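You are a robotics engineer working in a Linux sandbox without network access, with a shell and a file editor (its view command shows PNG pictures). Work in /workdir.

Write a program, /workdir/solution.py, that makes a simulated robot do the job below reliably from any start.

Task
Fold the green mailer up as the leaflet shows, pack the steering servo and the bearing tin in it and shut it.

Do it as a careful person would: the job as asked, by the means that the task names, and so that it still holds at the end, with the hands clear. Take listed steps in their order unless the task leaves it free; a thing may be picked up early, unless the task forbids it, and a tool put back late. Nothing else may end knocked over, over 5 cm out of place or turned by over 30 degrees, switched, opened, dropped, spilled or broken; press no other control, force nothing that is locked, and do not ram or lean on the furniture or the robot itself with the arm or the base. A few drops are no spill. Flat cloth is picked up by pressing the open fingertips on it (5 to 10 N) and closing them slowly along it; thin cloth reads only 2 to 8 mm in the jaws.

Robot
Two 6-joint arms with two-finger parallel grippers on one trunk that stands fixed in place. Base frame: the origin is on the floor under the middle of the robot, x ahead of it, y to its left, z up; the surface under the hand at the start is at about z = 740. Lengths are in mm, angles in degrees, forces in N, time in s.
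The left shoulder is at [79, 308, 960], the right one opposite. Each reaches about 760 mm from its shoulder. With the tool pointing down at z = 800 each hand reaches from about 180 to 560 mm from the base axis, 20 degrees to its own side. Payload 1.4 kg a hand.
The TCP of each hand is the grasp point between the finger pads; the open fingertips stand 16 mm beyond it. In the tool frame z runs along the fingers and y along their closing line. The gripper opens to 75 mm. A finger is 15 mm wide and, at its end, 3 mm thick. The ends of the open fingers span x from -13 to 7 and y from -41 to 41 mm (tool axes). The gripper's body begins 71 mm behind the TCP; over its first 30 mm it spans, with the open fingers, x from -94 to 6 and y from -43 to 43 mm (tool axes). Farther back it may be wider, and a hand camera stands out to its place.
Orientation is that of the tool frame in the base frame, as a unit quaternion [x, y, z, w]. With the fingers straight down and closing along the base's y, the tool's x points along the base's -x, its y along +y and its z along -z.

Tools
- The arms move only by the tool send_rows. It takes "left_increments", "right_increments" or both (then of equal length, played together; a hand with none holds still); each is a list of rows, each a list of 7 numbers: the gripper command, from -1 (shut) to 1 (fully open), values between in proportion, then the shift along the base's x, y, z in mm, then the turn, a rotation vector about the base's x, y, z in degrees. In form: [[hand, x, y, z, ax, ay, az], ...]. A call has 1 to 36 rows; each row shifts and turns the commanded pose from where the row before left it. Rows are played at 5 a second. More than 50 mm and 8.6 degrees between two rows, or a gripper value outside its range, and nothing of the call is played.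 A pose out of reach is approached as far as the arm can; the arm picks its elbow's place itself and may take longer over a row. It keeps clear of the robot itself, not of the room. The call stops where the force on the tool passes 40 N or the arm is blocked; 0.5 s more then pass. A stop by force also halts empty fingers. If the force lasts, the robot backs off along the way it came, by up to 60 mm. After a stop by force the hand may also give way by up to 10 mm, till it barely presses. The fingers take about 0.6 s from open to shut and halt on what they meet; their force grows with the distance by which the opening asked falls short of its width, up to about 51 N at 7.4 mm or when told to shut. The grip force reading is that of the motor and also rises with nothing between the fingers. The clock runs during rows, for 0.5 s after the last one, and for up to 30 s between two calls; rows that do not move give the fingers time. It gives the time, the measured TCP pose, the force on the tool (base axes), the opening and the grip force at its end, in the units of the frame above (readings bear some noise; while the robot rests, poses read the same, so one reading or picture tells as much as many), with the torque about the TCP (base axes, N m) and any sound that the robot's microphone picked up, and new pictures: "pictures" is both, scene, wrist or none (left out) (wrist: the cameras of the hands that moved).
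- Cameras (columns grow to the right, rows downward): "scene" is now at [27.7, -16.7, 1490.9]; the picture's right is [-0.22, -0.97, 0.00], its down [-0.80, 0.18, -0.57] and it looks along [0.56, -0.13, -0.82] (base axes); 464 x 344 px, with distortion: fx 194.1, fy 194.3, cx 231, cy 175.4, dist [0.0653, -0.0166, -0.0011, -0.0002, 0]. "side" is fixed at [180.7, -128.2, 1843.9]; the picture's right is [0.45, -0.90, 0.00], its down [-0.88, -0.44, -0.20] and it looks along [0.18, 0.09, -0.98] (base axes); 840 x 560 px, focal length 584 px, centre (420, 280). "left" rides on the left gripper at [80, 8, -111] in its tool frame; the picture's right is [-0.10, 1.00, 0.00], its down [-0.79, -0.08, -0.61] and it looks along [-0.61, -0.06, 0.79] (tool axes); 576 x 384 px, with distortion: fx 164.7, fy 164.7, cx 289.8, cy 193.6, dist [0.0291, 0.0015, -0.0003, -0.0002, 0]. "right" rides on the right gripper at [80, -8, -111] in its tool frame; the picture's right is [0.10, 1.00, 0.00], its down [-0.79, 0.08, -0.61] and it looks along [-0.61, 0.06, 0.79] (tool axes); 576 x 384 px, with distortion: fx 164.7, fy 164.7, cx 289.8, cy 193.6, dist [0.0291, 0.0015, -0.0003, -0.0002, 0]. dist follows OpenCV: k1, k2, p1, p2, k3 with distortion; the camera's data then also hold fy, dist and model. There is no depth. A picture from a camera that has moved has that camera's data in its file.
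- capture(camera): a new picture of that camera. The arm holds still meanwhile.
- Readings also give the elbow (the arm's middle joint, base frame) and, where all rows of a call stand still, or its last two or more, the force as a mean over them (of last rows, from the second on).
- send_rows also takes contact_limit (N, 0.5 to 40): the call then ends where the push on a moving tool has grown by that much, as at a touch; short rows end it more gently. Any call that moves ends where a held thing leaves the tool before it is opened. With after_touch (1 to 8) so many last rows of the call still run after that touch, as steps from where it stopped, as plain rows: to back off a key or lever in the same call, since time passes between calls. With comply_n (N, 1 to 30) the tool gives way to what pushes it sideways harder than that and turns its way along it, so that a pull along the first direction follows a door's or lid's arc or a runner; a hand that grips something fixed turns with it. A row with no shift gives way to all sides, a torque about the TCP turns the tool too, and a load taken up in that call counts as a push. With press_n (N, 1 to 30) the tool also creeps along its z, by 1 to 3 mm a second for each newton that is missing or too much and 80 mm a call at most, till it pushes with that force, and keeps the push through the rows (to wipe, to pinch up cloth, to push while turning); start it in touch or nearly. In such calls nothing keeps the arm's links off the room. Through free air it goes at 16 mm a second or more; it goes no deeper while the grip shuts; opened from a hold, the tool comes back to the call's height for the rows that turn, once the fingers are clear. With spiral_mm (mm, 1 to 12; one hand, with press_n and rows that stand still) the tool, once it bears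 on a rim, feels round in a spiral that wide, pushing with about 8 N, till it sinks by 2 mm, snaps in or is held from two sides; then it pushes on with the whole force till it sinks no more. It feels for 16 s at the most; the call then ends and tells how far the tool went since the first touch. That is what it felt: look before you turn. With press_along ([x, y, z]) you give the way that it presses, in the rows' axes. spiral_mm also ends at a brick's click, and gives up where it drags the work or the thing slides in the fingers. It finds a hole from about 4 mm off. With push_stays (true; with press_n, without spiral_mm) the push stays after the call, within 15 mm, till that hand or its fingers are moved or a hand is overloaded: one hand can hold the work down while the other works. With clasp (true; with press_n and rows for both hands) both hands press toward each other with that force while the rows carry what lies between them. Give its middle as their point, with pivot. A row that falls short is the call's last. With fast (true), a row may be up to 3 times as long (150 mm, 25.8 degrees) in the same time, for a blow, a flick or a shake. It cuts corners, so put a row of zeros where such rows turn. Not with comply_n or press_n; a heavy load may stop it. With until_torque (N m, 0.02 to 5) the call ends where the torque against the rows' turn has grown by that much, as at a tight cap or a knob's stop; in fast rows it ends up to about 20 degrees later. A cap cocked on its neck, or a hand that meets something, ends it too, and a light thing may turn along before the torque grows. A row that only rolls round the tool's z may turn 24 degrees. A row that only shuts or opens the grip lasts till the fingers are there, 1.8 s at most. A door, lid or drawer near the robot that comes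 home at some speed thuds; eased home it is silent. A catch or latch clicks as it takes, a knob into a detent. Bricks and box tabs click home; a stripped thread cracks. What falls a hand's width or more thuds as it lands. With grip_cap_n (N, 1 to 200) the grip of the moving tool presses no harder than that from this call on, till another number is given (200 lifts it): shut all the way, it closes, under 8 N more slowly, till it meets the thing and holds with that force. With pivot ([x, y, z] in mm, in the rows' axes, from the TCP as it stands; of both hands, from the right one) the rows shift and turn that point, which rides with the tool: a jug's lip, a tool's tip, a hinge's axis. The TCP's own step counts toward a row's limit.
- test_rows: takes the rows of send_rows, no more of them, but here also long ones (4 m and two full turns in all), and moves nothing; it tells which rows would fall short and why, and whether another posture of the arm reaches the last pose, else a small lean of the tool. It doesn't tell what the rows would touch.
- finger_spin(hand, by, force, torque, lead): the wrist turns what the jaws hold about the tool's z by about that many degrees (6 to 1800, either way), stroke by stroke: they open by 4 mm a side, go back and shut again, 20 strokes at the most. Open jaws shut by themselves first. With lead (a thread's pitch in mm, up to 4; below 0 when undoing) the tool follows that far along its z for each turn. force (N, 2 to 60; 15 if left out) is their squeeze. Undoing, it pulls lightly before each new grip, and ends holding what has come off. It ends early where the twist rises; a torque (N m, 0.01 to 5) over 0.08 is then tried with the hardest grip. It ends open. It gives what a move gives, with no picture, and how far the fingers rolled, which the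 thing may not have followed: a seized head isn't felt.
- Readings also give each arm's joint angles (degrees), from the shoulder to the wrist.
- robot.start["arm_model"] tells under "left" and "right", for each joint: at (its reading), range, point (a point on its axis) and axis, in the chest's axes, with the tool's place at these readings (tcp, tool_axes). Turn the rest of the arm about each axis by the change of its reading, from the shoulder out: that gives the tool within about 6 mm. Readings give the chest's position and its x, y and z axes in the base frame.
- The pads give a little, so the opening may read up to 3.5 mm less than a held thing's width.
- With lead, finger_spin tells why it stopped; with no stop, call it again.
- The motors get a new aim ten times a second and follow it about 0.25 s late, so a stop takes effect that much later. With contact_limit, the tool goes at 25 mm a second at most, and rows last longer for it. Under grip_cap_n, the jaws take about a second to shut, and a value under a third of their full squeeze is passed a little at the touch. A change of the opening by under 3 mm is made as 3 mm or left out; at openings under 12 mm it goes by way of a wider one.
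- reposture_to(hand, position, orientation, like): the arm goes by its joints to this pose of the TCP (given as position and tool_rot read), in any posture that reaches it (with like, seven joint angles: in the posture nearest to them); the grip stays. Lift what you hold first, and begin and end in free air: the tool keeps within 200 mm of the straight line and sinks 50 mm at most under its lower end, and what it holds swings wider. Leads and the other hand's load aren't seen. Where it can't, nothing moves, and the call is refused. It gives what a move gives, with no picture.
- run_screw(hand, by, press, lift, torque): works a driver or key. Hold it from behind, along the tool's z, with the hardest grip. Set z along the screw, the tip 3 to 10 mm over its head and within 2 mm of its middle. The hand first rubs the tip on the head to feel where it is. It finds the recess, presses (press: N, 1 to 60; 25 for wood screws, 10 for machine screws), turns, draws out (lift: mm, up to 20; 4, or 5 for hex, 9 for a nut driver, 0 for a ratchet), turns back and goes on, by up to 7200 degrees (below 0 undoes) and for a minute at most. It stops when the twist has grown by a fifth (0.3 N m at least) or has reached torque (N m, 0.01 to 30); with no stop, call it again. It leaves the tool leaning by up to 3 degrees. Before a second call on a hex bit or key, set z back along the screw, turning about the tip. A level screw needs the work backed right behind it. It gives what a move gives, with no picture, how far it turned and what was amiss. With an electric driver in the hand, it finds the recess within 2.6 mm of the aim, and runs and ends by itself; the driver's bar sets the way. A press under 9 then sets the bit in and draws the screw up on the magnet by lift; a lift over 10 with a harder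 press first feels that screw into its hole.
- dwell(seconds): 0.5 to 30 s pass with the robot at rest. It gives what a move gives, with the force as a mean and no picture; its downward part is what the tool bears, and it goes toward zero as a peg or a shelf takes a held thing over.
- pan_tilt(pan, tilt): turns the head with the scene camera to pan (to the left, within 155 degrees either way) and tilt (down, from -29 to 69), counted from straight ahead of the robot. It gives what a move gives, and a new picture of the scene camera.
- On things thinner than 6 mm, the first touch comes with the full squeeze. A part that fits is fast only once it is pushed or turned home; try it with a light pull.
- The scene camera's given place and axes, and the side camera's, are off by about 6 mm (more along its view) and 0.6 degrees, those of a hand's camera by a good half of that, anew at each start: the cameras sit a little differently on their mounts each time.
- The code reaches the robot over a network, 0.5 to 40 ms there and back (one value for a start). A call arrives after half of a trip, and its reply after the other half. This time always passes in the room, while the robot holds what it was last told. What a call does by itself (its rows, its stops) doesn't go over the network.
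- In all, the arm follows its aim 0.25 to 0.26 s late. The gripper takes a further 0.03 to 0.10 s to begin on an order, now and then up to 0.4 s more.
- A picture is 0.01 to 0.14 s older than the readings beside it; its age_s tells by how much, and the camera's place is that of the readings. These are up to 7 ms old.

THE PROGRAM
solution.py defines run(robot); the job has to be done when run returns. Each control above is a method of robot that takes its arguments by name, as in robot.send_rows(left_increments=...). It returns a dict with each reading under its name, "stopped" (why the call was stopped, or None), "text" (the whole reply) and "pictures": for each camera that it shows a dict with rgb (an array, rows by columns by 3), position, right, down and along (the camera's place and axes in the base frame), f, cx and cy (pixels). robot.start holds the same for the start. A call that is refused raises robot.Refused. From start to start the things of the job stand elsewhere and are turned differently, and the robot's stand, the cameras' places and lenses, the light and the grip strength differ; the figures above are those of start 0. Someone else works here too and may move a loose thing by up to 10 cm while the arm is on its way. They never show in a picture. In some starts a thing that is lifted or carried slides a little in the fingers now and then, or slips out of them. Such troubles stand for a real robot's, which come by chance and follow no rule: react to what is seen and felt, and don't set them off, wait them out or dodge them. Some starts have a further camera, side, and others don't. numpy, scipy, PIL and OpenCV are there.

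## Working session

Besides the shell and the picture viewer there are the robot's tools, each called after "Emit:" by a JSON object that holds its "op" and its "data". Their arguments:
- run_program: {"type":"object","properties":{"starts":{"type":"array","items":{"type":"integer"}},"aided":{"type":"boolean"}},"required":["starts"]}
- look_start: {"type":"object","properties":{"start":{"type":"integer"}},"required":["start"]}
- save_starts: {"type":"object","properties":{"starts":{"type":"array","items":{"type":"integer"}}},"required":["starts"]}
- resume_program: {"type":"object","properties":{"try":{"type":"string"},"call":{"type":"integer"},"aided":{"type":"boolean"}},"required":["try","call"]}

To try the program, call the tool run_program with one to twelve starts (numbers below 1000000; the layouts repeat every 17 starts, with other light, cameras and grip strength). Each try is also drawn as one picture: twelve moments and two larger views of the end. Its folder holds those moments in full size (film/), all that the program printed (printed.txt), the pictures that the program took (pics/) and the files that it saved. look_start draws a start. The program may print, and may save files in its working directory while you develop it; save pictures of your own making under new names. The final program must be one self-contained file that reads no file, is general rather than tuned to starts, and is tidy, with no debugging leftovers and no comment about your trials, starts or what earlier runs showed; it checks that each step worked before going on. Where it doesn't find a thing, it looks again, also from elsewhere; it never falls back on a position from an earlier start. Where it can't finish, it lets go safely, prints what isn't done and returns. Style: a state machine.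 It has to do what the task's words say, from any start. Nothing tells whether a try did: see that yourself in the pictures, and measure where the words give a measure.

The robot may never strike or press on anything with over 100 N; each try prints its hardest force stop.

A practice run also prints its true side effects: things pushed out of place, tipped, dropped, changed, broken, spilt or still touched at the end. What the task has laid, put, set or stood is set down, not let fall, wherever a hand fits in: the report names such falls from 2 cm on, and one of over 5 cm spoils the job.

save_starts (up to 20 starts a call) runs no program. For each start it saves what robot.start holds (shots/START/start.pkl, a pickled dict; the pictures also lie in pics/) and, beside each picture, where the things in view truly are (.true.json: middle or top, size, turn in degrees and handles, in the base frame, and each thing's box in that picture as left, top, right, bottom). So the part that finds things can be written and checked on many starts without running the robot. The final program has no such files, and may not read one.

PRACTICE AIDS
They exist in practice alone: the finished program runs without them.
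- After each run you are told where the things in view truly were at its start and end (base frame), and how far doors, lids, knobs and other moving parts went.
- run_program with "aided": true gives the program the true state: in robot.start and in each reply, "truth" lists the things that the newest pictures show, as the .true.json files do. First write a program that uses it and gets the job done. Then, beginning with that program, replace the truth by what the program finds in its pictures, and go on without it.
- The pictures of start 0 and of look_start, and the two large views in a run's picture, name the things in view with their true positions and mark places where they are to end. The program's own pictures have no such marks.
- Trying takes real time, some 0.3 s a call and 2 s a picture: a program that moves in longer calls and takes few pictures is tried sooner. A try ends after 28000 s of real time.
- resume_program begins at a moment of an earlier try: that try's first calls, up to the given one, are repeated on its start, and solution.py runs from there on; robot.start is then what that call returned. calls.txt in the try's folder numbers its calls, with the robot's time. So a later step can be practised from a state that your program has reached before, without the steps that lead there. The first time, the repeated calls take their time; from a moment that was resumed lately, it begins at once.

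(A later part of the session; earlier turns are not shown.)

View /workdir/runs/129_start6001/film.png

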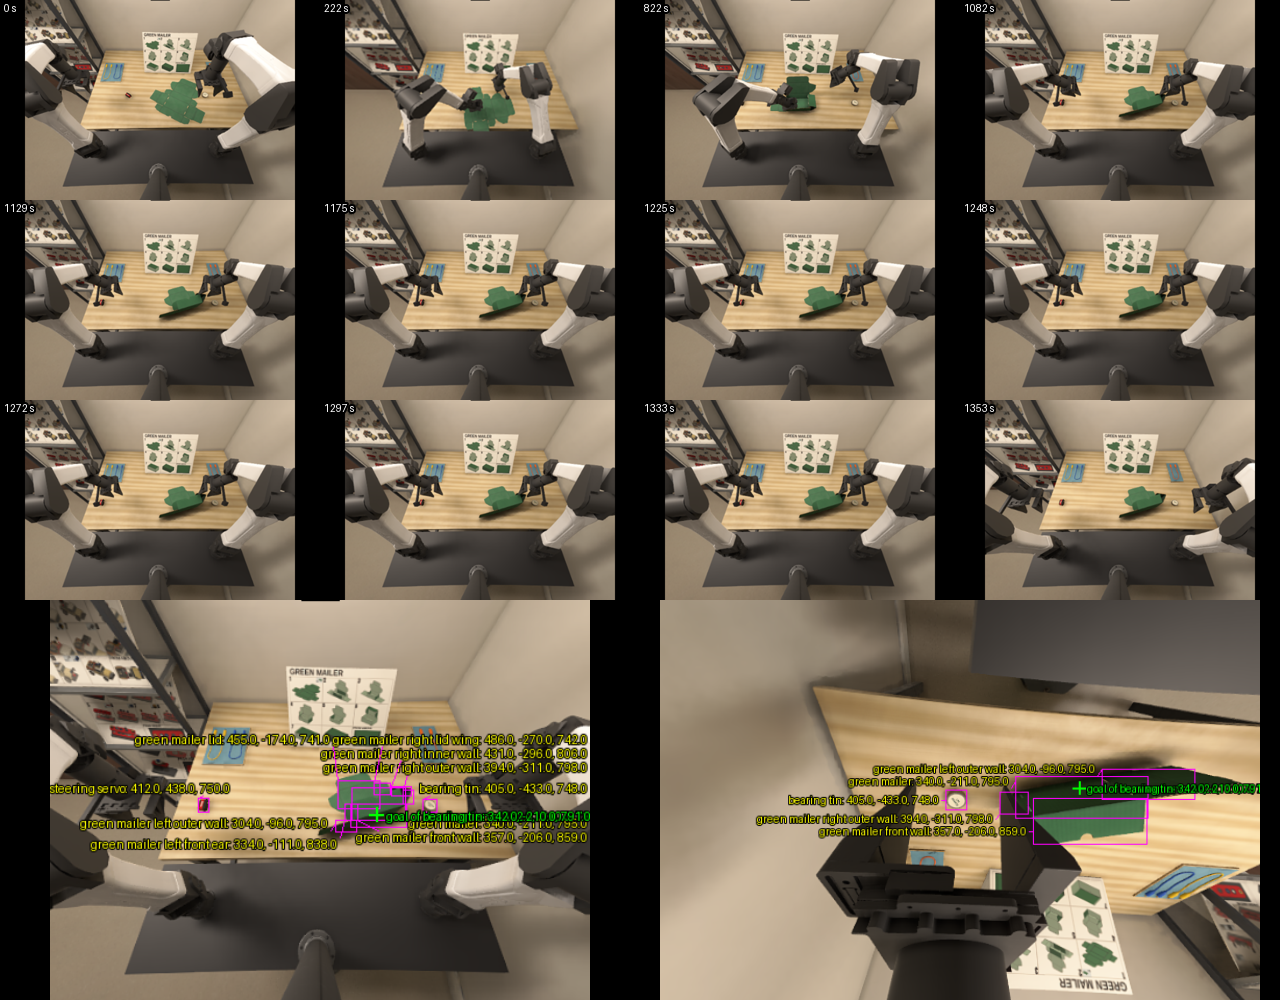

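```bash
cd /workdir; cat src/h_fold.py
```

```text
# ------------------------------------------------------------------ steps: folding
# A crease holds stiffly till it cracks, and then springs back by about two fifths. So each one is
# cracked first, then folded far beyond its angle and held there for a while.

class Folding(Layout):
    """The front and back walls, the ears and the rolled side walls."""

    def crack_front(self):
        """Pinches the front wall between its edge and the base, and rocks the hand to bend it up."""
        m, hand = self.mailer, self.lid_side()
        x, axis, inward = -35 * np.sign(m.axes[0, 0]), -m.axes[:, 0], m.axes[:, 1]

        def pinch(angle, gap=0):
            heel = m.to_world([x, np.interp(angle, [12, 25], [-49, -52]), 2.5])
            edge = m.copy(front=angle).point("front", x, -113 - gap)
            tool = frame(toward(np.cross(axis, edge - heel), -EZ), x * m.axes[:, 0])
            return (heel + edge) / 2, tool, (heel - edge) / 2

        def rocked(angle):
            tip, tool, to_heel = pinch(angle)
            lift = np.interp(angle, [0, 17, 25, 35], [0, 6, 5, 2.5])
            on_heel = load(-(np.interp(angle, [26, 38], [22, 14]) + lift) * EZ, to_heel)
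            on_edge = load(lift * turn(axis, angle) @ EZ + 5 * inward, -to_heel)
            return Way(tip, tool, push=on_heel + on_edge, rows=1)

        tip, tool, to_heel = pinch(0, 6)
        self.approach(hand, tip + 70 * EZ, tool, 70)
        self.confirm(hand)
        self.descend(hand, tip + 8 * EZ, tool, 20)
        self.go(hand, Way(tip, rows=2), Way(push=load(-7 * EZ, 0.3 * to_heel)), Way(rows=1))
        tip, tool, to_heel = pinch(0)
        bearing_down = load(-22 * EZ, 0.8 * to_heel) + load(5 * inward)
        self.go(hand, Way(tip, tool, 58, rows=4), Way(rows=2), Way(push=bearing_down, rows=4), grip_cap_n=5)
        self.go(hand, Way(opening=45, rows=1), Way(rows=3), *map(rocked, range(2, 39, 4)), grip_cap_n=15)
        self.go(hand, Way(opening=72, push=RELAXED, rows=4), Way(hand.aimed()[0] + 60 * EZ), grip_cap_n=FULL_GRIP)
        m.angles["front"] = 10

    def fold_front(self):
        """Holds the base down, gets under the cracked front wall and pushes it up and over."""
        m, holder = self.mailer, self.lid_side()
        hand, x = self.other(holder), 40 * np.sign(m.axes[0, 0])
        tool = self.lean(hand, 40, 0, 0)

        def way(angle, effort=1):
            return self.behind("front", angle, "front", x, -100, tool, effort)

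        self.press(holder, m.to_world([0, 40, CARD]), self.lean(holder, 35, 10, 30), 15)
        self.approach(hand, m.to_world([x, -151, 90]), tool, 0)
        self.descend(hand, m.to_world([x, -125, 6]), tool, 40)
        self.go(hand, Way(m.to_world([x, -98, 4]), rows=4), Way(rows=1))
        self.go(hand, *map(way, np.linspace(15, 148, 30)), Way(rows=2))
        self.rig.wait(20)
        m.angles["front"] = 85
        self.go(hand, *[way(a, 0) for a in range(140, 59, -8)], Way(m.to_world([x, -110, 90])))
        self.lift_off(holder, 80)

    def crack_back(self):
        """Holds the back wall down and tips the base up by the front wall."""
        m, holder = self.mailer, self.lid_side()
        hand = self.other(holder)
        tool = self.over_front(hand, 0)
        self.press(holder, m.to_world([0, 88, CARD]), self.lean(holder, 48, 9, -8), 18)
        grip = self.grip_front(hand, -24 * np.sign(m.axes[0, 0]), 26, tool, check=False)
        way = self.tipping("back", grip, tool, 0.42)
        self.go(hand, *[way(a, np.interp(a, [0, 16, 28], [0, 3.5, 1.2])) for a in np.arange(2, 41, 2.5)], Way(rows=2))
        self.rig.wait(5)
        self.go(hand, *[way(a, 0) for a in np.linspace(36, 20, 5)], Way(opening=30, rows=3))
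        tip, tool = hand.aimed()
        self.rig.move({hand: [hand.eased(tip + 45 * EZ - 15 * m.axes[:, 1], tool)],
                       holder: [Way(push=RELAXED, rows=4), Way(m.to_world([0, 110, 70]))]})
        return ("raise_back",)

    def raise_back(self):
        """Holds the base down, which lifts the cracked lid, and raises the lid from under its far end."""
        m, hand = self.mailer, self.lid_side()
        holder, far = self.other(hand), np.sign(m.axes[0, 0])

        def way(angle, effort=1):
            tool = self.lean(hand, np.interp(angle, [25, 70], [50, 55]), 10, 0)
            return self.behind("back", angle, "tuck", 10 * far, 232, tool, effort)

        self.press(holder, m.to_world([15 * far, 15, CARD]), self.lean(holder, 15, 5, 0), 15, check=False)
        m.tipped, m.angles["back"] = False, max(m.angles["back"], 10)
        self.observe(hand)
        m = self.mailer
        if m.angles["back"] < 4:
            raise Trouble("the lid still lies flat")
        self.approach(hand, m.to_world([-15 * far, 295, 70]), way(0).tool, 0)
        self.go(hand, Way(m.to_world([-15 * far, 290, 10])), Way(rows=1))
        self.rig.settle([hand])
        self.go(hand, Way(m.to_world([-15 * far, 285, 5])), Way(m.to_world([10 * far, 238, 5]), rows=5), Way(rows=1))
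        self.go(hand, *map(way, range(9, 88, 3)), Way(rows=2))
        self.rig.wait(15)
        m.angles["back"] = 46
        self.go(hand, *[way(a, 0) for a in range(82, 36, -5)], Way(m.to_world([-15 * far, 270, 110])))
        self.lift_off(holder, 100)

    def set_upright(self):
        """Presses the base of a tipped box back onto the table."""
        m, hand = self.mailer, self.other(self.lid_side())
        self.press(hand, m.to_world([0, 15, CARD]), self.lean(hand, 15, 5, 0), 10)
        m.tipped = False
        self.lift_off(hand, 100)

    def fold_back(self):
        """Holds a side flap down and pushes the back wall up and over by the lid."""
        m, hand, holder = self.mailer, self.left, self.right

        def way(angle, effort=1, gap=0):
            ahead, bearing = np.interp(angle, [40, 90], [8.6, -5.2]), np.interp(angle, [40, 80, 140], [-15, -8, -42])
            x, tool = np.interp(angle, [65, 100], [-100, -50]), self.lean(hand, 60, ahead, bearing)
            pushing = self.behind("back", angle, "lid", x, 172, tool, effort, gap)
            down = -m.copy(back=angle).placements()["back"][0][:, 1]
            return pushing._replace(push=pushing.push + 0.5 * norm(pushing.push) * down)

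        start, out = min(m.angles["back"], 65), self.outward(hand)
        self.press(holder, m.to_world([113, -29, CARD]), self.lean(holder, 52, 3, -2), 21)
        first = way(start - 10, 0, 4)
        self.approach(hand, first.tip + 70 * out + 15 * EZ, first.tool, 0)
        self.go(hand, Way(first.tip, rows=5), *map(way, np.arange(start - 6, 151, 4)), Way(rows=2))
        self.rig.wait(20)
        m.angles["back"] = 85
        self.go(hand, *[way(a, 0) for a in range(144, 69, -6)], Way(way(72).tip + 90 * out + 10 * EZ))
        self.lift_off(holder, 50)

    def fold_ears(self, hand, walls):
        """Holds the base down and pushes the ears of these walls in, on a hand's side."""
        m, holder, s, out = self.mailer, self.other(hand), -hand.side, 45 * self.outward(hand)

        def way(wall, angle, effort=1, gap=0):
            name = wall + "_ear" + hand.mark
            y, leans = (72, [-20, 5, 17]) if wall == "back" else (-72, [22, 0, -12])
            tool = self.lean(hand, np.interp(angle, [30, 90], [28, 36]), np.interp(angle, [20, 90, 135], leans), -78)
            return self.behind(name, angle, name, 125 * s, y, tool, effort, gap)

        self.press(holder, m.to_world([-20 * s, 10, CARD]), self.lean(holder, 35, 12, 88), 15)
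        for wall in walls:
            first = way(wall, 0, 0, 9)
            if wall == walls[0]:
                self.approach(hand, first.tip + 1.3 * out + 50 * EZ, first.tool, 0)
            self.descend(hand, first.tip + out, first.tool, 10)
            self.go(hand, Way(first.tip, rows=4), Way(rows=1), *[way(wall, a) for a in range(0, 139, 6)], Way(rows=2))
            self.rig.wait(12)
            m.angles[wall + "_ear" + hand.mark] = 84
            self.go(hand, *[way(wall, a, 0) for a in range(130, 59, -10)], Way(way(wall, 60).tip + 1.3 * out + 10 * EZ))
        self.lift_off(holder, 8)

    def make_side(self, hand):
        """Raises a side wall, rolls it over the ears and clicks its tabs into the base."""
        holder, outer = self.other(hand), "outer" + hand.mark
        tool, cracked = self.lean(holder, 30, 6, 90), self.mailer.angles[outer] > 9
        if not cracked:
            self.press(hand, self.mailer.to_world([-128 * hand.side, -10, CARD]), self.lean(hand, 50, 36, -27), 12)
        grip = self.grip_front(holder, 47 * hand.side, 20, tool, upright=True, check=cracked)
        if not cracked:
            self.crack_side(hand, self.tipping(outer, grip, tool, 0.8))
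        self.go(holder, Way(push=-8 * EZ), Way(rows=1))
        self.observe(hand)
        if self.mailer.angles[outer] < 6:
            raise Trouble(f"the {hand.hand} side flap still lies flat")
        if self.mailer.angles["back"] < 82:
            self.right_back(hand)
        if self.curl(hand) > 80:
            self.roll_again(hand)
        else:
            self.roll_side(hand)
        self.mailer.roll(hand.mark)
        self.click_side(hand)
        self.release_front(holder)

    def note_locked(self):
        """Counts a side wall as locked once it stands by itself, since a loose one springs back."""
        for hand in self.hands:
            if self.mailer.angles["outer" + hand.mark] > 82:
                self.mailer.roll(hand.mark)
                self.locked.add(hand)

    def crack_side(self, hand, way):
        """Tips the box by its front wall while the hand holds its side flap down."""
        m, tipper, s = self.mailer, self.other(hand), -hand.side
        self.go(tipper, *[way(a, np.interp(a, [0, 16, 28], [0, 3, 2])) for a in np.arange(2, 48, 2.5)], Way(rows=2))
        self.rig.wait(6)
        self.go(tipper, *[way(a, 0) for a in np.linspace(43, 24, 5)])
        self.go(hand, Way(push=RELAXED, rows=4), Way(m.to_world([130 * s, -14, 28]), rows=3), Way(rows=1),
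                Way(m.to_world([165 * s, -30, 60]), rows=3), Way(m.to_world([220 * s, -10, 110])))
        self.go(tipper, *[way(a, 0) for a in np.linspace(20, 0, 6)])
        m.angles["outer" + hand.mark] = 14

    def right_back(self, hand):
        """Pushes the back wall upright by a wing, so that the side wall can roll over its ear."""
        m, out, tool = self.mailer, self.outward(hand), self.lean(hand, 55, -5, -10)

        def way(angle, effort, gap=0):
            return self.behind("back", angle, "wing" + hand.mark, -103 * hand.side, 168, tool, effort, gap)

        first = way(min(m.angles["back"], 76) - 6, 0, 3)
        self.approach(hand, first.tip + 60 * out, tool, 0)
        self.go(hand, Way(first.tip, rows=4), *[way(a, 0.3) for a in range(72, 93, 4)], Way(rows=2))
        m.angles["back"] = 86
        self.go(hand, *[way(a, 0) for a in range(88, 75, -4)], Way(way(76, 0).tip + 90 * out))

    def curl(self, hand):
        """How far a side wall's end is bent in by a roll that was broken off; else nought."""
        bend = self.mailer.angles["top" + hand.mark] + self.mailer.angles["inner" + hand.mark]
        return bend if bend > 25 else 0

    def rolling(self, hand, a, slack=1):
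        """A waypoint for the side wall's three creases folded one after the other, by a degrees in all."""
        m, s, out, curl = self.mailer, -hand.side, self.outward(hand), self.curl(hand)
        outer, top, inner = [name + hand.mark for name in ("outer", "top", "inner")]
        rolled = m.copy(**{outer: min(a, 91), top: min(max(a - 91, curl), 90), inner: max(a - 181, 0)})
        tool = self.lean(hand, np.interp(a, [30, 90, 165, 200, 240], [50, 42, 35, 15, 0]),
                         np.interp(a, [25, 70], [8, 30]), np.interp(a, [90, 200], [-10, 0]))
        normal, across = rolled.normal(inner), toward(tool[:, 1], out)
        pad = rolled.point(inner, 197 * s, -8) - normal * pad_reach(tool, across, normal)
        pad[2] = max(pad[2] - np.interp(a, [215, 240, 255], [0, 4, 0]), TABLE + 6 + stand_off(tool, EZ))
        room = 92.2 + slack * np.interp(a, [180, 215, 245, 270], [14, 8, 6, 0]) - s * m.to_own(pad)[0]
        opening = np.interp(a + curl, [45, 95], [0, 72]) if a < 150 else np.clip(room / (across @ out), 0, 72)
        force = np.interp(a, [10, 90, 112, 125, 180], [0.3, 1, 3.5, 1.8, 2.5]) * normal
        if a > 181:
            force = np.interp(a, [180, 200, 215, 240], [2.5, 4, 2.5, 0]) * normal * EZ
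        return Way(pad + across * opening / 2, tool, opening, force, rows=1)

    def roll_side(self, hand):
        """One finger carries the flap's end up, over and down; the other comes down outside the wall."""
        start, out = min(self.mailer.angles["outer" + hand.mark], 60), self.outward(hand)
        first = self.rolling(hand, start - 7)
        self.approach(hand, first.tip + 50 * out + 70 * EZ, first.tool, first.opening)
        self.go(hand, Way(first.tip + 45 * out + 4 * EZ), Way(first.tip + 38 * out, rows=2))
        self.go(hand, Way(first.tip, rows=5), Way(rows=1))
        for stretch in ((start - 3, 90, 22), (95, 165, 15), (169, 200, 9), (206, 245, 8)):
            self.go(hand, *[self.rolling(hand, a) for a in np.linspace(*stretch)], Way(rows=2))

    def roll_again(self, hand):
        """Stands a wall that has sprung back from a roll up with one finger, and tucks its end in with the other."""
        tool, out = self.rolling(hand, 165).tool, self.outward(hand)
        tip = self.mailer.to_world([-92 * hand.side, -8, 28]) - 36 * toward(tool[:, 1], out)
        self.approach(hand, tip + 70 * out + 70 * EZ, tool, 72)
        self.go(hand, Way(tip + 70 * out), Way(tip, push=-4 * out - EZ, rows=12), Way(rows=2))
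        self.go(hand, self.rolling(hand, 212, 0)._replace(push=-2 * out - EZ, rows=8), Way(rows=2))
        self.go(hand, *[self.rolling(hand, a, 0) for a in np.linspace(216, 245, 8)], Way(rows=2))

    def click_side(self, hand):
        """Squeezes the double wall, then slides down it with an ever lighter grip till its tabs click."""
        m, tool = self.mailer, self.lean(hand, 0, 30, 0)

        def astride(width, height, opening, push=0, rows=2):
            return Way(m.to_world([-hand.side * (92.2 - width / 2), -8, height]), tool, opening, -push * EZ, rows)

        self.rig.heard = ""
        self.go(hand, astride(28, 22, 28), astride(20, 22, 20), astride(10, 22, 0), Way(rows=5), grip_cap_n=FULL_GRIP)
        for grip in (8, 9, 12, 6, 15):
            self.go(hand, astride(10, 22, 0, 10), astride(10, 12, 0, min(2 * grip, 20), rows=6), Way(rows=2),
                    grip_cap_n=grip)
            if self.rig.heard.count("click") >= 2:
                break
            self.go(hand, astride(10, 16, 0), Way(opening=15, rows=1), Way(rows=4), astride(12, 24, 15))
            self.go(hand, astride(10, 22, 0), Way(rows=6))
        if "click" in self.rig.heard:
            self.locked.add(hand)
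        self.go(hand, astride(10, 22, 0), astride(10, 24, 35), Way(rows=2))
        clear = hand.aimed()[0] + 62 * EZ - 15 * m.axes[:, 1]
        aside = clear + 110 * self.outward(hand) + 18 * EZ
        self.go(hand, Way(clear), Way(aside, self.lean(hand, 15, 15, 0)), grip_cap_n=FULL_GRIP)
```

```bash
cd /workdir; head -3 runs/129_start6001/calls.txt; awk -F'[ :]+' 'NR>=395 && NR<=500' runs/129_start6001/calls.txt | cut -c1-170; ls runs/129_start6001/pics | wc -l; ls runs/129_start6001/pics | tr '\n' ' ' | cut -c1-3000
```

```text
1 3.2 s send_rows
2 4.2 s pan_tilt
3 4.2 s capture
395 851.9 s send_rows
396 854.0 s send_rows
397 856.6 s send_rows
398 859.9 s send_rows
399 862.0 s send_rows
400 864.5 s send_rows
401 868.0 s send_rows
402 870.1 s send_rows
403 872.6 s send_rows
404 875.2 s send_rows
405 877.3 s send_rows
406 879.8 s send_rows
407 882.7 s send_rows
408 884.9 s send_rows
409 886.6 s send_rows
410 888.6 s send_rows
411 891.0 s send_rows
412 896.3 s send_rows
413 896.3 s capture
414 896.3 s capture
415 896.4 s capture
416 901.9 s send_rows
417 901.9 s capture
418 903.7 s send_rows
419 904.5 s send_rows
420 905.4 s send_rows
421 906.3 s send_rows
422 907.2 s send_rows
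423 908.2 s send_rows
424 910.7 s send_rows
425 911.8 s send_rows
426 914.0 s send_rows
427 914.0 s capture
428 914.0 s capture
429 918.0 s send_rows
430 921.0 s send_rows
431 922.9 s send_rows
432 926.1 s send_rows
433 930.0 s send_rows
434 933.1 s send_rows
435 936.2 s send_rows
436 938.9 s send_rows
437 941.5 s send_rows
438 944.2 s send_rows
439 946.3 s send_rows
440 948.8 s send_rows
441 951.8 s send_rows
442 953.9 s send_rows
443 956.4 s send_rows
444 959.4 s send_rows
445 961.5 s send_rows
446 964.0 s send_rows
447 966.8 s send_rows
448 968.9 s send_rows
449 971.4 s send_rows
450 974.3 s send_rows
451 976.5 s send_rows
452 978.2 s send_rows
453 980.2 s send_rows
454 982.5 s send_rows
455 987.9 s send_rows
456 987.9 s capture
457 987.9 s capture
458 987.9 s capture
459 993.4 s send_rows
460 993.4 s capture
461 995.2 s send_rows
462 995.9 s send_rows
463 996.8 s send_rows
464 997.8 s send_rows
465 1000.9 s send_rows
466 1002.0 s send_rows
467 1004.1 s send_rows
468 1004.2 s capture
469 1004.2 s capture
470 1007.6 s send_rows
471 1010.6 s send_rows
472 1012.7 s send_rows
473 1015.9 s send_rows
474 1019.8 s send_rows
475 1022.3 s send_rows
476 1025.5 s send_rows
477 1028.2 s send_rows
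478 1030.7 s send_rows
479 1033.5 s send_rows
480 1035.6 s send_rows
481 1038.1 s send_rows
482 1041.0 s send_rows
483 1043.1 s send_rows
484 1045.5 s send_rows
485 1047.0 s send_rows
486 1052.9 s send_rows
487 1053.7 s reposture_to
488 1054.4 s reposture_to
489 1054.4 s capture
490 1058.2 s send_rows
491 1058.2 s capture
492 1058.2 s capture
493 1058.2 s capture
494 1062.5 s send_rows
495 1065.7 s send_rows
496 1066.4 s reposture_to
497 1067.1 s reposture_to
498 1067.1 s capture
499 1070.6 s send_rows
500 1070.6 s capture
412
000_left.json 000_left.png 000_right.json 000_right.png 000_scene.json 000_scene.png 000_side.json 000_side.png 002_scene.json 002_scene.png 003_scene.json 003_scene.png 005_left.json 005_left.png 008_left.json 008_left.png 010_left.json 010_left.png 013_left.json 013_left.png 015_left.json 015_left.png 018_left.json 018_left.png 020_left.json 020_left.png 023_left.json 023_left.png 025_left.json 025_left.png 029_right.json 029_right.png 032_right.json 032_right.png 034_right.json 034_right.png 037_right.json 037_right.png 039_right.json 039_right.png 042_right.json 042_right.png 044_right.json 044_right.png 047_right.json 047_right.png 049_scene.json 049_scene.png 052_scene.json 052_scene.png 053_left.json 053_left.png 054_right.json 054_right.png 061_left.json 061_left.png 072_scene.json 072_scene.png 073_left.json 073_left.png 074_right.json 074_right.png 083_right.json 083_right.png 093_scene.json 093_scene.png 094_left.json 094_left.png 095_right.json 095_right.png 097_right.json 097_right.png 107_scene.json 107_scene.png 108_left.json 108_left.png 109_right.json 109_right.png 111_left.json 111_left.png 130_scene.json 130_scene.png 131_left.json 131_left.png 132_right.json 132_right.png 134_left.json 134_left.png 151_scene.json 151_scene.png 152_left.json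 152_left.png 153_right.json 153_right.png 155_right.json 155_right.png 168_scene.json 168_scene.png 169_left.json 169_left.png 170_right.json 170_right.png 172_right.json 172_right.png 189_scene.json 189_scene.png 190_left.json 190_left.png 191_right.json 191_right.png 193_right.json 193_right.png 215_scene.json 215_scene.png 216_right.json 216_right.png 231_scene.json 231_scene.png 232_left.json 232_left.png 233_right.json 233_right.png 235_right.json 235_right.png 246_scene.json 246_scene.png 247_left.json 247_left.png 248_right.json 248_right.png 250_right.json 250_right.png 267_scene.json 267_scene.png 268_left.json 268_left.png 269_right.json 269_right.png 271_left.json 271_left.png 284_scene.json 284_scene.png 285_left.json 285_left.png 286_right.json 286_right.png 288_left.json 288_left.png 312_scene.json 312_scene.png 313_left.json 313_left.png 314_right.json 314_right.png 316_right.json 316_right.png 339_scene.json 339_scene.png 340_left.json 340_left.png 341_right.json 341_right.png 343_right.json 343_right.png 363_scene.json 363_scene.png 364_right.json 364_right.png 397_scene.json 397_scene.png 398_left.json 398_left.png 399_right.json 399_right.png 401_right.json 401_right.png 414_scene.json 414_scene.png 415_left.json 415_left.png 416_right.json 416_right.png 418_left.json 418_left.png 426_scene.json 426_scene.png 427_right.json 427_right.png 456_scene.json 456_scene.png 457_left.json 457_left.png 458_right.json 458_right.png 460_left.json 460_left.png 470_scene.json 470_scene.png 471_right.json 471_right.png 500_scene.json 500_scene.png 501_left.json 501_left.png 502_right.json 502_right.png 504_left.json 504_left.png 512_scene.json 512_scene.png 513_right.json 513_right.png 
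```

```bash
cd /workdir; cat src/e_rig.py src/f_bench.py
```

```text
# ------------------------------------------------------------------ moving

class Trouble(Exception):
    """A step went wrong; the hands have to get clear and the scene be looked at anew."""


def load(force, lever=(0, 0, 0)):
    """Force and moment about TIP of a force that the hand exerts at lever from TIP."""
    return np.concatenate([force, np.cross(lever, force)])


class Way(NamedTuple):
    """A waypoint of TIP. What is left out stays as it was; push is the force, or load, that the hand is to exert."""
    tip: object = None
    tool: object = None
    opening: object = None
    push: object = None
    rows: object = None


class Hand(Arm):
    """An arm with what it was last told. Commands lead the aim by the joints' friction and by the push."""

    def __init__(self, hand, start):
        super().__init__(hand, start)
        self.side, self.mark = (1, "L") if hand == "left" else (-1, "R")
        self.usual_lead = np.zeros(6)
        self.opening = start[hand + "_gripper_width"]
        self.read(start)
        self.halt(start)
        self.drop_aim()

    def halt(self, reply):
        """Takes the pose that is read for the one commanded, as the robot does after a stop."""
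        self.sent = self.read_pose(reply)

    def drop_aim(self):
        """Gives up the way that was planned, and aims at where the hand is."""
        self.heading, self.lead, self.push = np.zeros(6), np.zeros(6), np.zeros(6)
        self.aim = self.motors.copy()

    def read(self, reply):
        tip, tool = self.read_pose(reply)
        self.motors = self.unchain(tip[None], tool[None])[0][0]
        self.width = reply[self.hand + "_gripper_width"]

    @property
    def angles(self):
        """The joints' angles beyond the motors' play and flex."""
        return self.motors - BACKLASH * self.heading - FLEX * self.torques(self.motors[None], self.push[None])[0]

    def now(self):
        return [part[0] for part in self.pose(self.angles[None])]

    def aimed(self):
        return [part[0] for part in self.pose(self.aim[None])]

    def miss(self):
        """How far the fingertips are from their aim."""
        return self.now()[0] - self.aimed()[0]

    def reaches(self, ways, room=2):
        return self.solve([w.tip for w in ways], [w.tool for w in ways])[1].min() > room

    def eased(self, tip, tool, opening=None):
        """A waypoint in free air, moved off the stand and the wall, and turned as far as the arm needs to reach it."""
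        camera, wrist = tip + tool @ CAMERA, tip + tool @ WRIST
        tip = tip + max(0, STAND + 55 - camera[0]) * (camera[2] < STAND_TOP + 75) * EX
        tip = tip - max(0, max(self.side * camera[1], self.side * wrist[1]) + 40 - SIDE) * self.side * EY
        reach = (tip - self.points[0]) * vec(1, 1, 0)
        to_easiest = to_rotvec(frame(unit(reach) * norm(reach / 620) ** 2 - EZ, -reach) @ tool.T)
        tools = [turn(np.cross(reach, EZ), angle) @ tool for angle in range(0, 25, 4)]
        tools += [from_rotvec(share * to_easiest) @ tool for share in np.linspace(0.1, 1, 10)]
        room = self.solve([tip] * len(tools), tools)[1]
        return Way(tip, tools[np.minimum(room, 7).argmax()], opening)

    def trace(self, ways, pace, swing):
        """Joint angles, opening and push for each row of a way through these waypoints.

        Where a joint would come to its end, the fingers lean a little away from the shoulder."""
        (tip, tool), opening, push, steps = self.aimed(), self.opening, self.push, []
        for way in ways:
            shift = np.zeros(3) if way.tip is None else way.tip - tip
            twist = np.zeros(3) if way.tool is None else to_rotvec(way.tool @ tool.T)
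            widen = 0 if way.opening is None else way.opening - opening
            press = np.zeros(6) if way.push is None else np.pad(way.push, (0, 6 - len(way.push))) - push
            needed = max(norm(shift) / pace, norm(twist) / swing, abs(widen) / 25, norm(press[:3]) / 5)
            rows = way.rows or int(needed) + 1
            for share in np.arange(1, rows + 1) / rows:
                steps.append((tip + share * shift, from_rotvec(share * twist) @ tool,
                              opening + share * widen, push + share * press))
            tip, tool, opening, push = steps[-1]
        tips, tools, openings, pushes = map(np.array, zip(*steps))
        q, room = self.solve(tips, tools)
        for _ in range(6):
            tight = room < 1
            if tight.any():
                tools[tight] = [turn(np.cross(tip - self.points[0], EZ), 2) for tip in tips[tight]] @ tools[tight]
                q[tight], room[tight] = self.solve(tips[tight], tools[tight])
        if room.min() < 0:
            raise Trouble(f"the {self.hand} hand can't reach {tips[room.argmin()].round()}")
        travel = np.diff([self.aim, *q], axis=0)
        splits = abs(travel).max(1).astype(int) // JOINT_PACE + 1
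        q = self.aim + np.repeat(travel / splits[:, None], splits, 0).cumsum(0)
        return q, np.repeat(openings, splits), np.repeat(pushes, splits, 0)

    def command(self, q, openings, pushes):
        """The poses to command for the joints to go along q."""
        leads = []
        for target in q:
            travel = target - self.aim
            self.heading = np.clip(self.heading + travel / 0.2, -1, 1)
            self.lead = self.usual_lead + (self.lead - self.usual_lead) * np.exp(-abs(travel) / 3)
            self.aim = target
            leads.append(self.lead + (DEADBAND + BACKLASH) * self.heading)
        commanded = q + leads + (SOFTNESS + FLEX) * self.torques(q, pushes)
        commanded = np.clip(commanded, self.limits[:, 0] + 0.7, self.limits[:, 1] - 0.7)
        self.opening, self.push = openings[-1], pushes[-1]
        return list(zip(*self.chain(commanded)[:2], openings))

    def rows(self, poses):
        """Rows for send_rows that lead through these commanded poses."""
        rows = []
        for tip, tool, opening in poses:
            shift = tip - self.sent[0] - (tool - self.sent[1]) @ TIP
            rows.append([np.clip(opening / 37.5 - 1, -1, 1), *shift, *to_rotvec(tool @ self.sent[1].T)])
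            self.sent = tip, tool
        return rows

    def take_back(self, rows):
        """Undoes the last rows that were made for it, since the robot hasn't played them."""
        for row in rows[::-1]:
            tip, tool = self.sent
            before = from_rotvec(-row[4:]) @ tool
            self.sent = tip - row[1:4] + (before - tool) @ TIP, before

    def mend(self):
        """Changes the leads so that each joint makes up what it lacks of its aim."""
        lack = self.aim - self.angles
        lacking = abs(lack) > JITTER
        self.usual_lead += 0.15 * lack * (abs(self.heading) > 0.9)
        self.lead += lack * np.where(np.sign(lack) * self.heading > 0.9, 1, 0.7) * lacking
        self.heading = np.where(lacking, np.sign(lack), self.heading)


class Rig:
    """Both hands, the cameras and the microphone."""

    def __init__(self, robot):
        self.robot = robot
        self.hands = [Hand(name, robot.start) for name in HANDS]
        self.balances = {camera: View(picture).white_balance() for camera, picture in robot.start["pictures"].items()}
        self.scene_camera, self.heard = None, ""

    def take(self, reply):
        """Notes a reply's readings and sounds. A stop is trouble."""
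        self.heard += str(reply.get("heard", ""))
        for hand in self.hands:
            hand.read(reply)
        if reply["stopped"]:
            for hand in self.hands:
                hand.halt(reply)
            self.abandon(reply["stopped"])

    def abandon(self, reason):
        for hand in self.hands:
            hand.drop_aim()
        raise Trouble(reason)

    def move(self, paths, pace=30, swing=7, **options):
        """Takes each hand of paths through its waypoints, at so many millimetres and degrees a row."""
        traces = {hand: hand.trace(ways, pace, swing) for hand, ways in paths.items()}
        count = max(len(q) for q, _, _ in traces.values())
        self.play({hand: hand.command(*[np.concatenate([part, part[[-1] * (count - len(part))]]) for part in trace])
                   for hand, trace in traces.items()}, **options)

    def play(self, plans, **options):
        """Sends commanded poses, and goes on after a call that has ended early for a harmless reason.

        Card that gives way in the jaws ends a call as a lost load does, and so does a row that falls a little short."""
        rows = np.array([hand.rows(poses) for hand, poses in plans.items()])
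        splits = np.maximum(norm(rows[..., 1:4], axis=2) / 49, norm(rows[..., 4:], axis=2) / 8.4).max(0).astype(int) + 1
        rows[..., 1:] /= splits[:, None]
        rows, sources = np.repeat(rows, splits, 1), np.repeat(np.arange(len(splits)), splits)
        for first in range(0, len(sources), 36):
            parts = {hand.hand + "_increments": part[first:first + 36].tolist() for hand, part in zip(plans, rows)}
            reply = self.robot.send_rows(**parts, **options)
            if "left the tool" in (reply["stopped"] or ""):
                row = re.search(r"row (\d+)", reply["stopped"])
                played = sources[min(first + int(row[1]) - 1, len(sources) - 1)] if row else -1
                self.hold_again(reply, plans)
                return self.play({hand: poses[played:] for hand, poses in plans.items()}, **options)
            self.take(reply)
            if any("out of reach" in key for key in reply):
                played = sources[first + self.fall_short(reply, dict(zip(plans, rows[:, first:])))] + 1
                if played < len(splits):
                    self.play({hand: poses[played:] for hand, poses in plans.items()}, **options)
                return

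    def hold_again(self, reply, moving):
        """After a harmless stop, has a hand that is at rest take up its push again."""
        resting = {hand: [(*hand.sent, hand.opening)] * 2 for hand in self.hands if hand not in moving}
        self.take({**reply, "stopped": None})
        for hand in self.hands:
            hand.halt(reply)
        if resting:
            self.play(resting)

    def fall_short(self, reply, rows):
        """Notes how far each hand's rows were played, when one fell short. Gives that row's index."""
        notes = {hand: note for hand in rows for key, note in reply.items() if f"{hand.hand} hand out of reach" in key}
        figures = {hand: re.search(r"row (\d+):.* ([\d.]+) mm.* ([\d.]+) deg", note) for hand, note in notes.items()}
        last = min(int(found[1]) for found in figures.values()) - 1
        lacks = {hand: float(found[2]) + 3 * float(found[3]) for hand, found in figures.items()}
        for hand, own in rows.items():
            length = norm(own[last, 1:4]) + 3 * norm(own[last, 4:])
            hand.take_back([own[last] * min(lacks.get(hand, 0) / max(length, 0.1), 1), *own[last + 1:]])
        if max(lacks.values()) > 18:
            self.abandon(notes[max(lacks, key=lacks.get)])
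        return last

    def agree(self):
        """Tells the robot outright the poses that the hands are taken to be commanded to."""
        for hand in self.hands:
            tip, tool = hand.sent
            with suppress(self.robot.Refused):
                self.take(self.robot.reposture_to(hand=hand.hand, position=(tip - tool @ TIP).tolist(),
                                                  orientation=Rotation.from_matrix(tool).as_quat().tolist(),
                                                  like=np.insert(hand.motors, 2, 0).tolist()))

    def settle(self, hands, within=1.5):
        """Brings hands that are in free air right onto their aims."""
        self.move({hand: [Way(rows=1)] for hand in hands})
        for _ in range(4):
            misses = {hand: norm(hand.miss()) for hand in hands}
            off = [hand for hand in hands if misses[hand] > within]
            if max(misses.values()) > 15:
                raise Trouble("something is in the way")
            if not off:
                return
            for hand in off:
                hand.mend()
            self.move({hand: [Way(rows=2)] for hand in off})

    def wait(self, seconds):
        self.take(self.robot.dwell(seconds=seconds))

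    def capture(self, camera):
        return View(self.robot.capture(camera=camera)["pictures"][camera], self.balances[camera])

    def look(self, hand):
        """A view of a hand's camera, placed by the calibrated arm."""
        view = self.capture(hand.hand)
        view.position, view.axes = [part[0] for part in hand.camera(hand.angles[None])]
        return view

    def survey(self):
        """A view of the scene camera, placed as calibrated once it is."""
        view = self.capture("scene")
        if self.scene_camera:
            view.position, view.axes, decoys = self.scene_camera
            view.ignore(decoys)
        return view

    def aim_head(self, pan, tilt):
        self.scene_camera = None
        self.take(self.robot.pan_tilt(pan=pan, tilt=tilt))


def calibrate(hands, sightings, mailer):
    """Fits the arms' errors and the blank's place to sightings: hand, joint angles, view and covariance.

    Each sighting's camera was fitted to the blank as it lies in mailer. Gives the blank and the typical miss."""
    size = len(ERRORS_EXPECTED)
    slack = np.diag(vec(0.5, 0.5, 0.5, 0.1, 0.1, 0.1) ** 2)
    groups = []
    for hand in hands:
        own = [s for s in sightings if s[0] is hand]
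        if own:
            groups.append((hand, np.array([s[1] for s in own]), mailer.to_own([s[2].position for s in own]),
                           mailer.axes.T @ np.array([s[2].axes for s in own]),
                           np.array([np.linalg.inv(np.linalg.cholesky(s[3] + slack)) for s in own])))

    def moved(x):
        return Mailer(mailer.origin + x[-4:-1] * vec(10, 10, 1), mailer.yaw + 1.5 * x[-1])

    def misses(x):
        blank, parts = moved(x), []
        for i, (hand, q, positions, axes, whiten) in enumerate(groups):
            hand.errors = ERRORS_EXPECTED + ERRORS_SPREAD * x[i * size:(i + 1) * size]
            position, rot = hand.camera(q)
            twist = to_rotvec(blank.axes @ axes @ rot.transpose(0, 2, 1))
            miss = np.hstack([blank.to_world(positions) - position, twist])
            parts.append((whiten @ miss[..., None]).ravel())
        return np.concatenate(parts + [x])

    x = least_squares(misses, np.zeros(len(groups) * size + 4), method="lm", xtol=1e-4).x
    return moved(x), np.sqrt(np.mean(misses(x)[:-len(x)] ** 2))


def agreeing(hands, sightings, mailer):
    """The sightings without those, three at most, that spoil the fit of the rest."""
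    for _ in range(3):
        options = [sightings] + [sightings[:i] + sightings[i + 1:] for i in range(len(sightings))]
        misses = [calibrate(hands, option, mailer)[1] for option in options]
        if min(misses) > 0.8 * misses[0]:
            break
        sightings = options[np.argmin(misses)]
    return sightings


# ------------------------------------------------------------------ what all steps share

RELAXED = np.zeros(3)
FULL_GRIP = 200
LEAFLET_SLOPE = 0.2  # it stands at the back of the table and leans away
DETOURS = [vec(x, 0, z) for x, z in ((0, 0), (0, 35), (-35, 0), (-35, 35), (0, 70),
                                     (-70, 0), (-70, 50), (0, 110), (35, 35))]


def stand_off(tool, normal):
    """How far the shut fingertips reach from TIP along a normal."""
    return 6 * abs(tool[:, 0] @ normal) + 3 * abs(tool[:, 1] @ normal)


def pad_reach(tool, across, normal):
    """How far one open finger, whose back looks across, reaches from the end of its pad along a normal."""
    return 6 * abs(tool[:, 0] @ normal) + max(0, -3 * across @ normal)


def toward(axis, way):
    """The axis or its opposite, whichever points along the way."""
    return axis if axis @ way > 0 else -axis


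class Bench:
    """The rig, what is known of the table and the things on it, and the moves that all steps are made of."""

    def __init__(self, robot):
        self.rig = Rig(robot)
        self.left, self.right = self.hands = self.rig.hands
        self.mailer, self.table, self.things = None, None, things_to_pack()
        self.locked = set()  # the hands whose side walls have clicked home
        self.last_seen = dict.fromkeys(CREASES, 0)  # the creases' angles in the latest pictures
        self.upset = False  # whether trouble may have changed any crease since
        self.alarm = None  # where a hand's camera last showed the mailer to have moved to
        self.held = None  # a hand, the thing in it and where it was taken
        self.packed = {}  # the things seen in the box, and where they lie along it

    def other(self, hand):
        return self.right if hand is self.left else self.left

    def lid_side(self):
        """The hand that the lid points to while the mailer lies sideways."""
        return self.left if self.mailer.axes[1, 1] > 0 else self.right

    def outward(self, hand):
        """The way from the box to a hand's side, while the lid is at the back."""
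        return -hand.side * self.mailer.axes[:, 0]

    def lean(self, hand, inward, ahead, bearing):
        """A posture that is square to the mailer."""
        return turn(EZ, (self.mailer.yaw + 45) % 90 - 45) @ posture(hand.side, inward, ahead, bearing)

    def go(self, hand, *ways, **options):
        self.rig.move({hand: ways}, **options)

    def clearance(self, hand, ways):
        """How near the hand comes, along these waypoints, to the card, the robot and what stands at the back."""
        try:
            middles, radii = hand.balls(*hand.trace(ways, 20, 7)[:2])
        except Trouble:
            return -np.inf
        other, (x, y, z) = self.other(hand), middles.T
        their_middles, their_radii = other.balls(other.aim[None], vec(other.opening))
        gaps = [(norm(middles[:, None] - their_middles, axis=2) - their_radii).min(1) - 15, z - TABLE + 15,
                np.hypot(np.maximum(x - STAND, 0), np.maximum(z - STAND_TOP, 0))]
        if self.mailer:
            gaps.append(cKDTree(self.mailer.cloud()).query(middles)[0])
            gaps.append(np.maximum(self.table.far + LEAFLET_SLOPE * (z - TABLE) - x, abs(y) - 260))
        return (np.min(gaps, 0) - radii).min()

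    def route(self, hand, before, first, last, after):
        """Waypoints from first to last, straight or by the least detour that keeps clear, between other waypoints."""
        best = (-np.inf, [*before, first, last, *after])
        for rank, detour in enumerate(DETOURS):
            middle = [hand.eased(way.tip + detour, way.tool, way.opening) for way in (first, last)] if rank else []
            ways = [*before, first, *middle, last, *after]
            score = min(self.clearance(hand, ways), 25) - rank
            if score > best[0]:
                best = score, ways
            if best[0] >= 24 - rank:
                break
        return best[1]

    def withdraw(self, goals):
        """Draws each hand back along its fingers, then out to its side, then to its goal."""
        paths = {}
        for hand, goal in goals.items():
            tip, tool = hand.aimed()
            clear = tip - tool[:, 2] * np.clip((TABLE + 80 - tip[2]) / max(-tool[2, 2], 0.1), 0, 130)
            clear[0] = max(clear[0], STAND + 55)
            aside = vec(min(clear[0], 400), goal.tip[1], max(clear[2], goal.tip[2] - 30))
            first, last = hand.eased(clear, tool), hand.eased(aside, tool)
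            paths[hand] = self.route(hand, [Way(push=RELAXED)], first, last, [goal, Way(rows=2)])
        self.rig.move(paths, pace=40, grip_cap_n=FULL_GRIP)

    def park(self, *hands):
        """Takes hands out of the scene camera's view of the table."""
        self.withdraw({hand: Way(vec(240, 440 * hand.side, TABLE + 210), posture(hand.side, 0, 0, 0))
                       for hand in hands})

    def stand_by(self, *hands):
        """Takes hands to where their cameras see all of the mailer, and no wall edge-on for both."""
        m, goals = self.mailer, {}
        for hand in hands:
            out = 230 + 70 * max(0, hand.side * m.axes[1, 1]) + max(0, hand.side * m.origin[1])
            ahead, lean = (80, (35, 12, 42)) if hand is self.right and m.axes[0, 1] > 0.7 else (-20, (25, 15, 0))
            spot = vec(np.clip(m.origin[0], 355, 420) + ahead, hand.side * out, TABLE + 130)
            goals[hand] = hand.eased(spot, posture(hand.side, *lean))
        self.withdraw(goals)

    def observe(self, *hands):
        """Finds the mailer's place and creases anew. Gives the scene camera's view."""
        self.stand_by(*hands)
        m, views = self.mailer, [self.rig.survey()] + [self.rig.look(hand) for hand in hands]
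        fixed = [name + hand.mark for hand in self.locked for name in LOCKED] + ["front", "back"] * bool(self.locked)
        changed = {name: angle for name, angle in self.last_seen.items() if abs(angle - m.angles[name]) > 3}
        doubtful = [name for name in CREASES if name not in fixed and (self.upset or name in changed)]
        as_before = m.copy(**{name: changed[name] for name in doubtful if name in changed})
        found = recognise([m, as_before] if changed else [m], views, doubtful, fixed)
        if share_seen(found, views) < 0.93 and found.angles["front"] > 45 and not self.locked:
            rocked = [Mailer(m.origin, m.yaw, {**m.angles, "back": back}, not m.tipped) for back in (15, 30)]
            found = recognise(rocked, views, ["back"], fixed)
        if share_seen(found, views) < 0.93:
            raise Trouble("the mailer doesn't look as expected")
        self.mailer, self.last_seen, self.upset = found, dict(found.angles), False
        return views[0]

    def confirm(self, hand):
        """Checks with a hand's camera that the mailer still lies where it was seen.

        The same finding again, after all cameras have had a new look, is this camera's own error."""
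        views = [self.rig.look(hand)]
        found = search_place(self.mailer, views)
        better = agreement(found, views) > 1.07 * agreement(self.mailer, views) + 500
        if better and found.gap(self.mailer) > 10 and not (self.alarm and found.gap(self.alarm) < 10):
            self.alarm = found
            raise Trouble("the mailer has moved")

    def approach(self, hand, tip, tool, opening):
        """Turns the hand where it stands, then brings it in."""
        first, last = hand.eased(hand.aimed()[0], tool, opening), hand.eased(tip, tool)
        self.go(hand, *self.route(hand, [], first, last, [Way(rows=2)]), pace=40)

    def descend(self, hand, tip, tool, run_up):
        """Comes down from above and along the fingers to a place just short of a touch."""
        self.go(hand, Way(tip - run_up * tool[:, 2], tool), Way(tip, rows=4), Way(rows=1))
        self.rig.settle([hand])

    def press(self, hand, spot, tool, force, check=True):
        """Holds the card down at a spot with shut fingers."""
        self.approach(hand, spot + 85 * EZ, tool, 0)
        if check:
            self.confirm(hand)
        self.go(hand, Way(spot + 8 * EZ, tool, rows=5), Way(rows=1))
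        self.rig.settle([hand], 2.5)
        self.go(hand, Way(spot, rows=2), Way(push=-force * EZ), Way(rows=1))

    def lift_off(self, hand, height):
        """Ends a press and draws the hand back along its fingers."""
        tip, tool = hand.aimed()
        back = [tip + 5 * EZ + tool[:, 2] * rise / tool[2, 2] for rise in (3, height - 5)]
        self.go(hand, Way(push=RELAXED, rows=4), Way(back[0], rows=2), hand.eased(back[1], tool))

    def grip_front(self, hand, x, depth, tool, opening=40, upright=False, cap=FULL_GRIP, check=True):
        """Takes the front wall by its faces, and sets it upright if asked. Gives the place of the grip."""
        m = self.mailer
        spot = m.point("front", x, depth - 113, CARD / 2)
        above = spot - (depth + 14) * tool[:, 2]
        self.approach(hand, vec(*(above - 25 * tool[:, 2])[:2], TABLE + 100), tool, opening)
        if check:
            self.confirm(hand)
        self.descend(hand, above, tool, 25)
        if upright:
            m.angles["front"] = 88
        held = m.point("front", x, depth - 113, CARD / 2)
        self.go(hand, Way(spot, rows=4), Way(held, opening=0, rows=3), Way(rows=3), grip_cap_n=cap)
        if not 1 < hand.width < 9:
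            raise Trouble("the front wall isn't in the jaws")
        return held

    def release_front(self, hand):
        tip, tool = hand.aimed()
        self.go(hand, Way(push=RELAXED, rows=2), Way(opening=26, rows=3), Way(tip - 40 * tool[:, 2]),
                grip_cap_n=FULL_GRIP)

    def behind(self, crease, angle, panel, x, y, tool, effort=1, gap=0):
        """A waypoint with the shut fingers on a panel's outer face, pushing a crease to that angle."""
        m = self.mailer.copy(**{crease: angle})
        spot, normal, (pivot, axis) = m.point(panel, x, y), m.normal(panel), m.crease(crease)
        tip = spot - normal * (stand_off(tool, normal) + gap)
        tip[2] = max(tip[2], TABLE + 1 + stand_off(tool, EZ))
        moment = CREASE_LENGTHS[crease.rstrip("RL")] * 1.3 * np.radians(0.45 * angle + 4)
        return Way(tip, tool, push=effort * normal * moment / (np.cross(spot - pivot, normal) @ axis), rows=1)

    def tipping(self, crease, tip, tool, follow):
        """Waypoints, by angle and force, that tip the box about a crease whose panel is held down."""
        pivot, axis = self.mailer.crease(crease)

        def way(angle, force):
            lever = turn(-axis, angle) @ (tip - pivot)
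            push = force * unit(np.cross(-axis, lever))
            return Way(pivot + lever, turn(-axis, follow * angle) @ tool, push=push, rows=1)
        return way
```

```bash
cd /workdir; ls runs/129_start6001/pics | grep png | awk -F_ '$1>=500' | tr '\n' ' ' | cut -c1-600; cat tmp/cs.py; python3 tmp/cs.py runs/129_start6001 scene 360 560 120 90 360 270 2 3 1.0; awk '$4!="send_rows"' runs/129_start6001/calls.txt | awk '$1>340 && $1<500' | tr '\n' ';'
```

```text
500_scene.png 501_left.png 502_right.png 504_left.png 512_scene.png 513_right.png 533_scene.png 535_scene.png 536_left.png 537_right.png 542_scene.png 544_scene.png 545_left.png 546_right.png 551_scene.png 553_scene.png 554_left.png 555_right.png 560_scene.png 562_scene.png 563_left.png 564_right.png 569_scene.png 571_scene.png 572_left.png 573_right.png 578_scene.png 580_scene.png 581_left.png 582_right.png 587_scene.png 589_scene.png 590_left.png 591_right.png 596_scene.png 598_scene.png 599_left.png 600_right.png 605_scene.png 607_scene.png 608_left.png 609_right.png 614_scene.png 616_scene
import sys,glob,cv2,numpy as np
run,cam,lo,hi=sys.argv[1],sys.argv[2],int(sys.argv[3]),int(sys.argv[4]); x0,y0,x1,y1=map(int,sys.argv[5:9]); sc=float(sys.argv[9]); cols=int(sys.argv[10]); g=float(sys.argv[11]) if len(sys.argv)>11 else .7
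fs=[f for f in sorted(glob.glob(f'/workdir/runs/{run}/pics/*_{cam}.png')) if lo<=int(f.split('/')[-1].split('_')[0])<=hi]
ims=[]
for f in fs:
    i=cv2.imread(f)[y0:y1,x0:x1]; i=cv2.resize(i,None,fx=sc,fy=sc,interpolation=cv2.INTER_CUBIC); i=(255*(i/255.)**g).astype('u1')
    cv2.putText(i,f.split('/')[-1][:-4],(3,14),0,.45,(0,255,255),1); ims.append(i)
while len(ims)%cols: ims.append(0*ims[0])
cv2.imwrite('/workdir/tmp/a.png',np.vstack([np.hstack(ims[i:i+cols]) for i in range(0,len(ims),cols)]))
355 780.9 s capture;356 780.9 s capture;357 781.0 s capture;359 786.8 s capture;372 806.8 s capture;373 806.9 s capture;374 806.9 s capture;376 812.1 s capture;384 822.3 s capture;385 822.3 s capture;413 896.3 s capture;414 896.3 s capture;415 896.4 s capture;417 901.9 s capture;427 914.0 s capture;428 914.0 s capture;456 987.9 s capture;457 987.9 s capture;458 987.9 s capture;460 993.4 s capture;468 1004.2 s capture;469 1004.2 s capture;487 1053.7 s reposture_to;488 1054.4 s reposture_to;489 1054.4 s capture;491 1058.2 s capture;492 1058.2 s capture;493 1058.2 s capture;496 1066.4 s reposture_to;497 1067.1 s reposture_to;498 1067.1 s capture;Traceback (most recent call last):
  File "/workdir/tmp/cs.py", line 9, in <module>
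    cv2.imwrite('/workdir/tmp/a.png',np.vstack([np.hstack(ims[i:i+cols]) for i in range(0,len(ims),cols)]))
                                     ~~~~~~~~~^^^^^^^^^^^^^^^^^^^^^^^^^^^^^^^^^^^^^^^^^^^^^^^^^^^^^^^^^^^^
    return _nx.concatenate(arrs, 0, dtype=dtype, casting=casting)
           ~~~~~~~~~~~~~~~^^^^^^^^^^^^^^^^^^^^^^^^^^^^^^^^^^^^^^^
ValueError: need at least one array to concatenate
```

```bash
cd /workdir; python3 tmp/cs.py 129_start6001 scene 330 540 120 90 360 270 1.7 3 0.9
```

```text
(no output)
```

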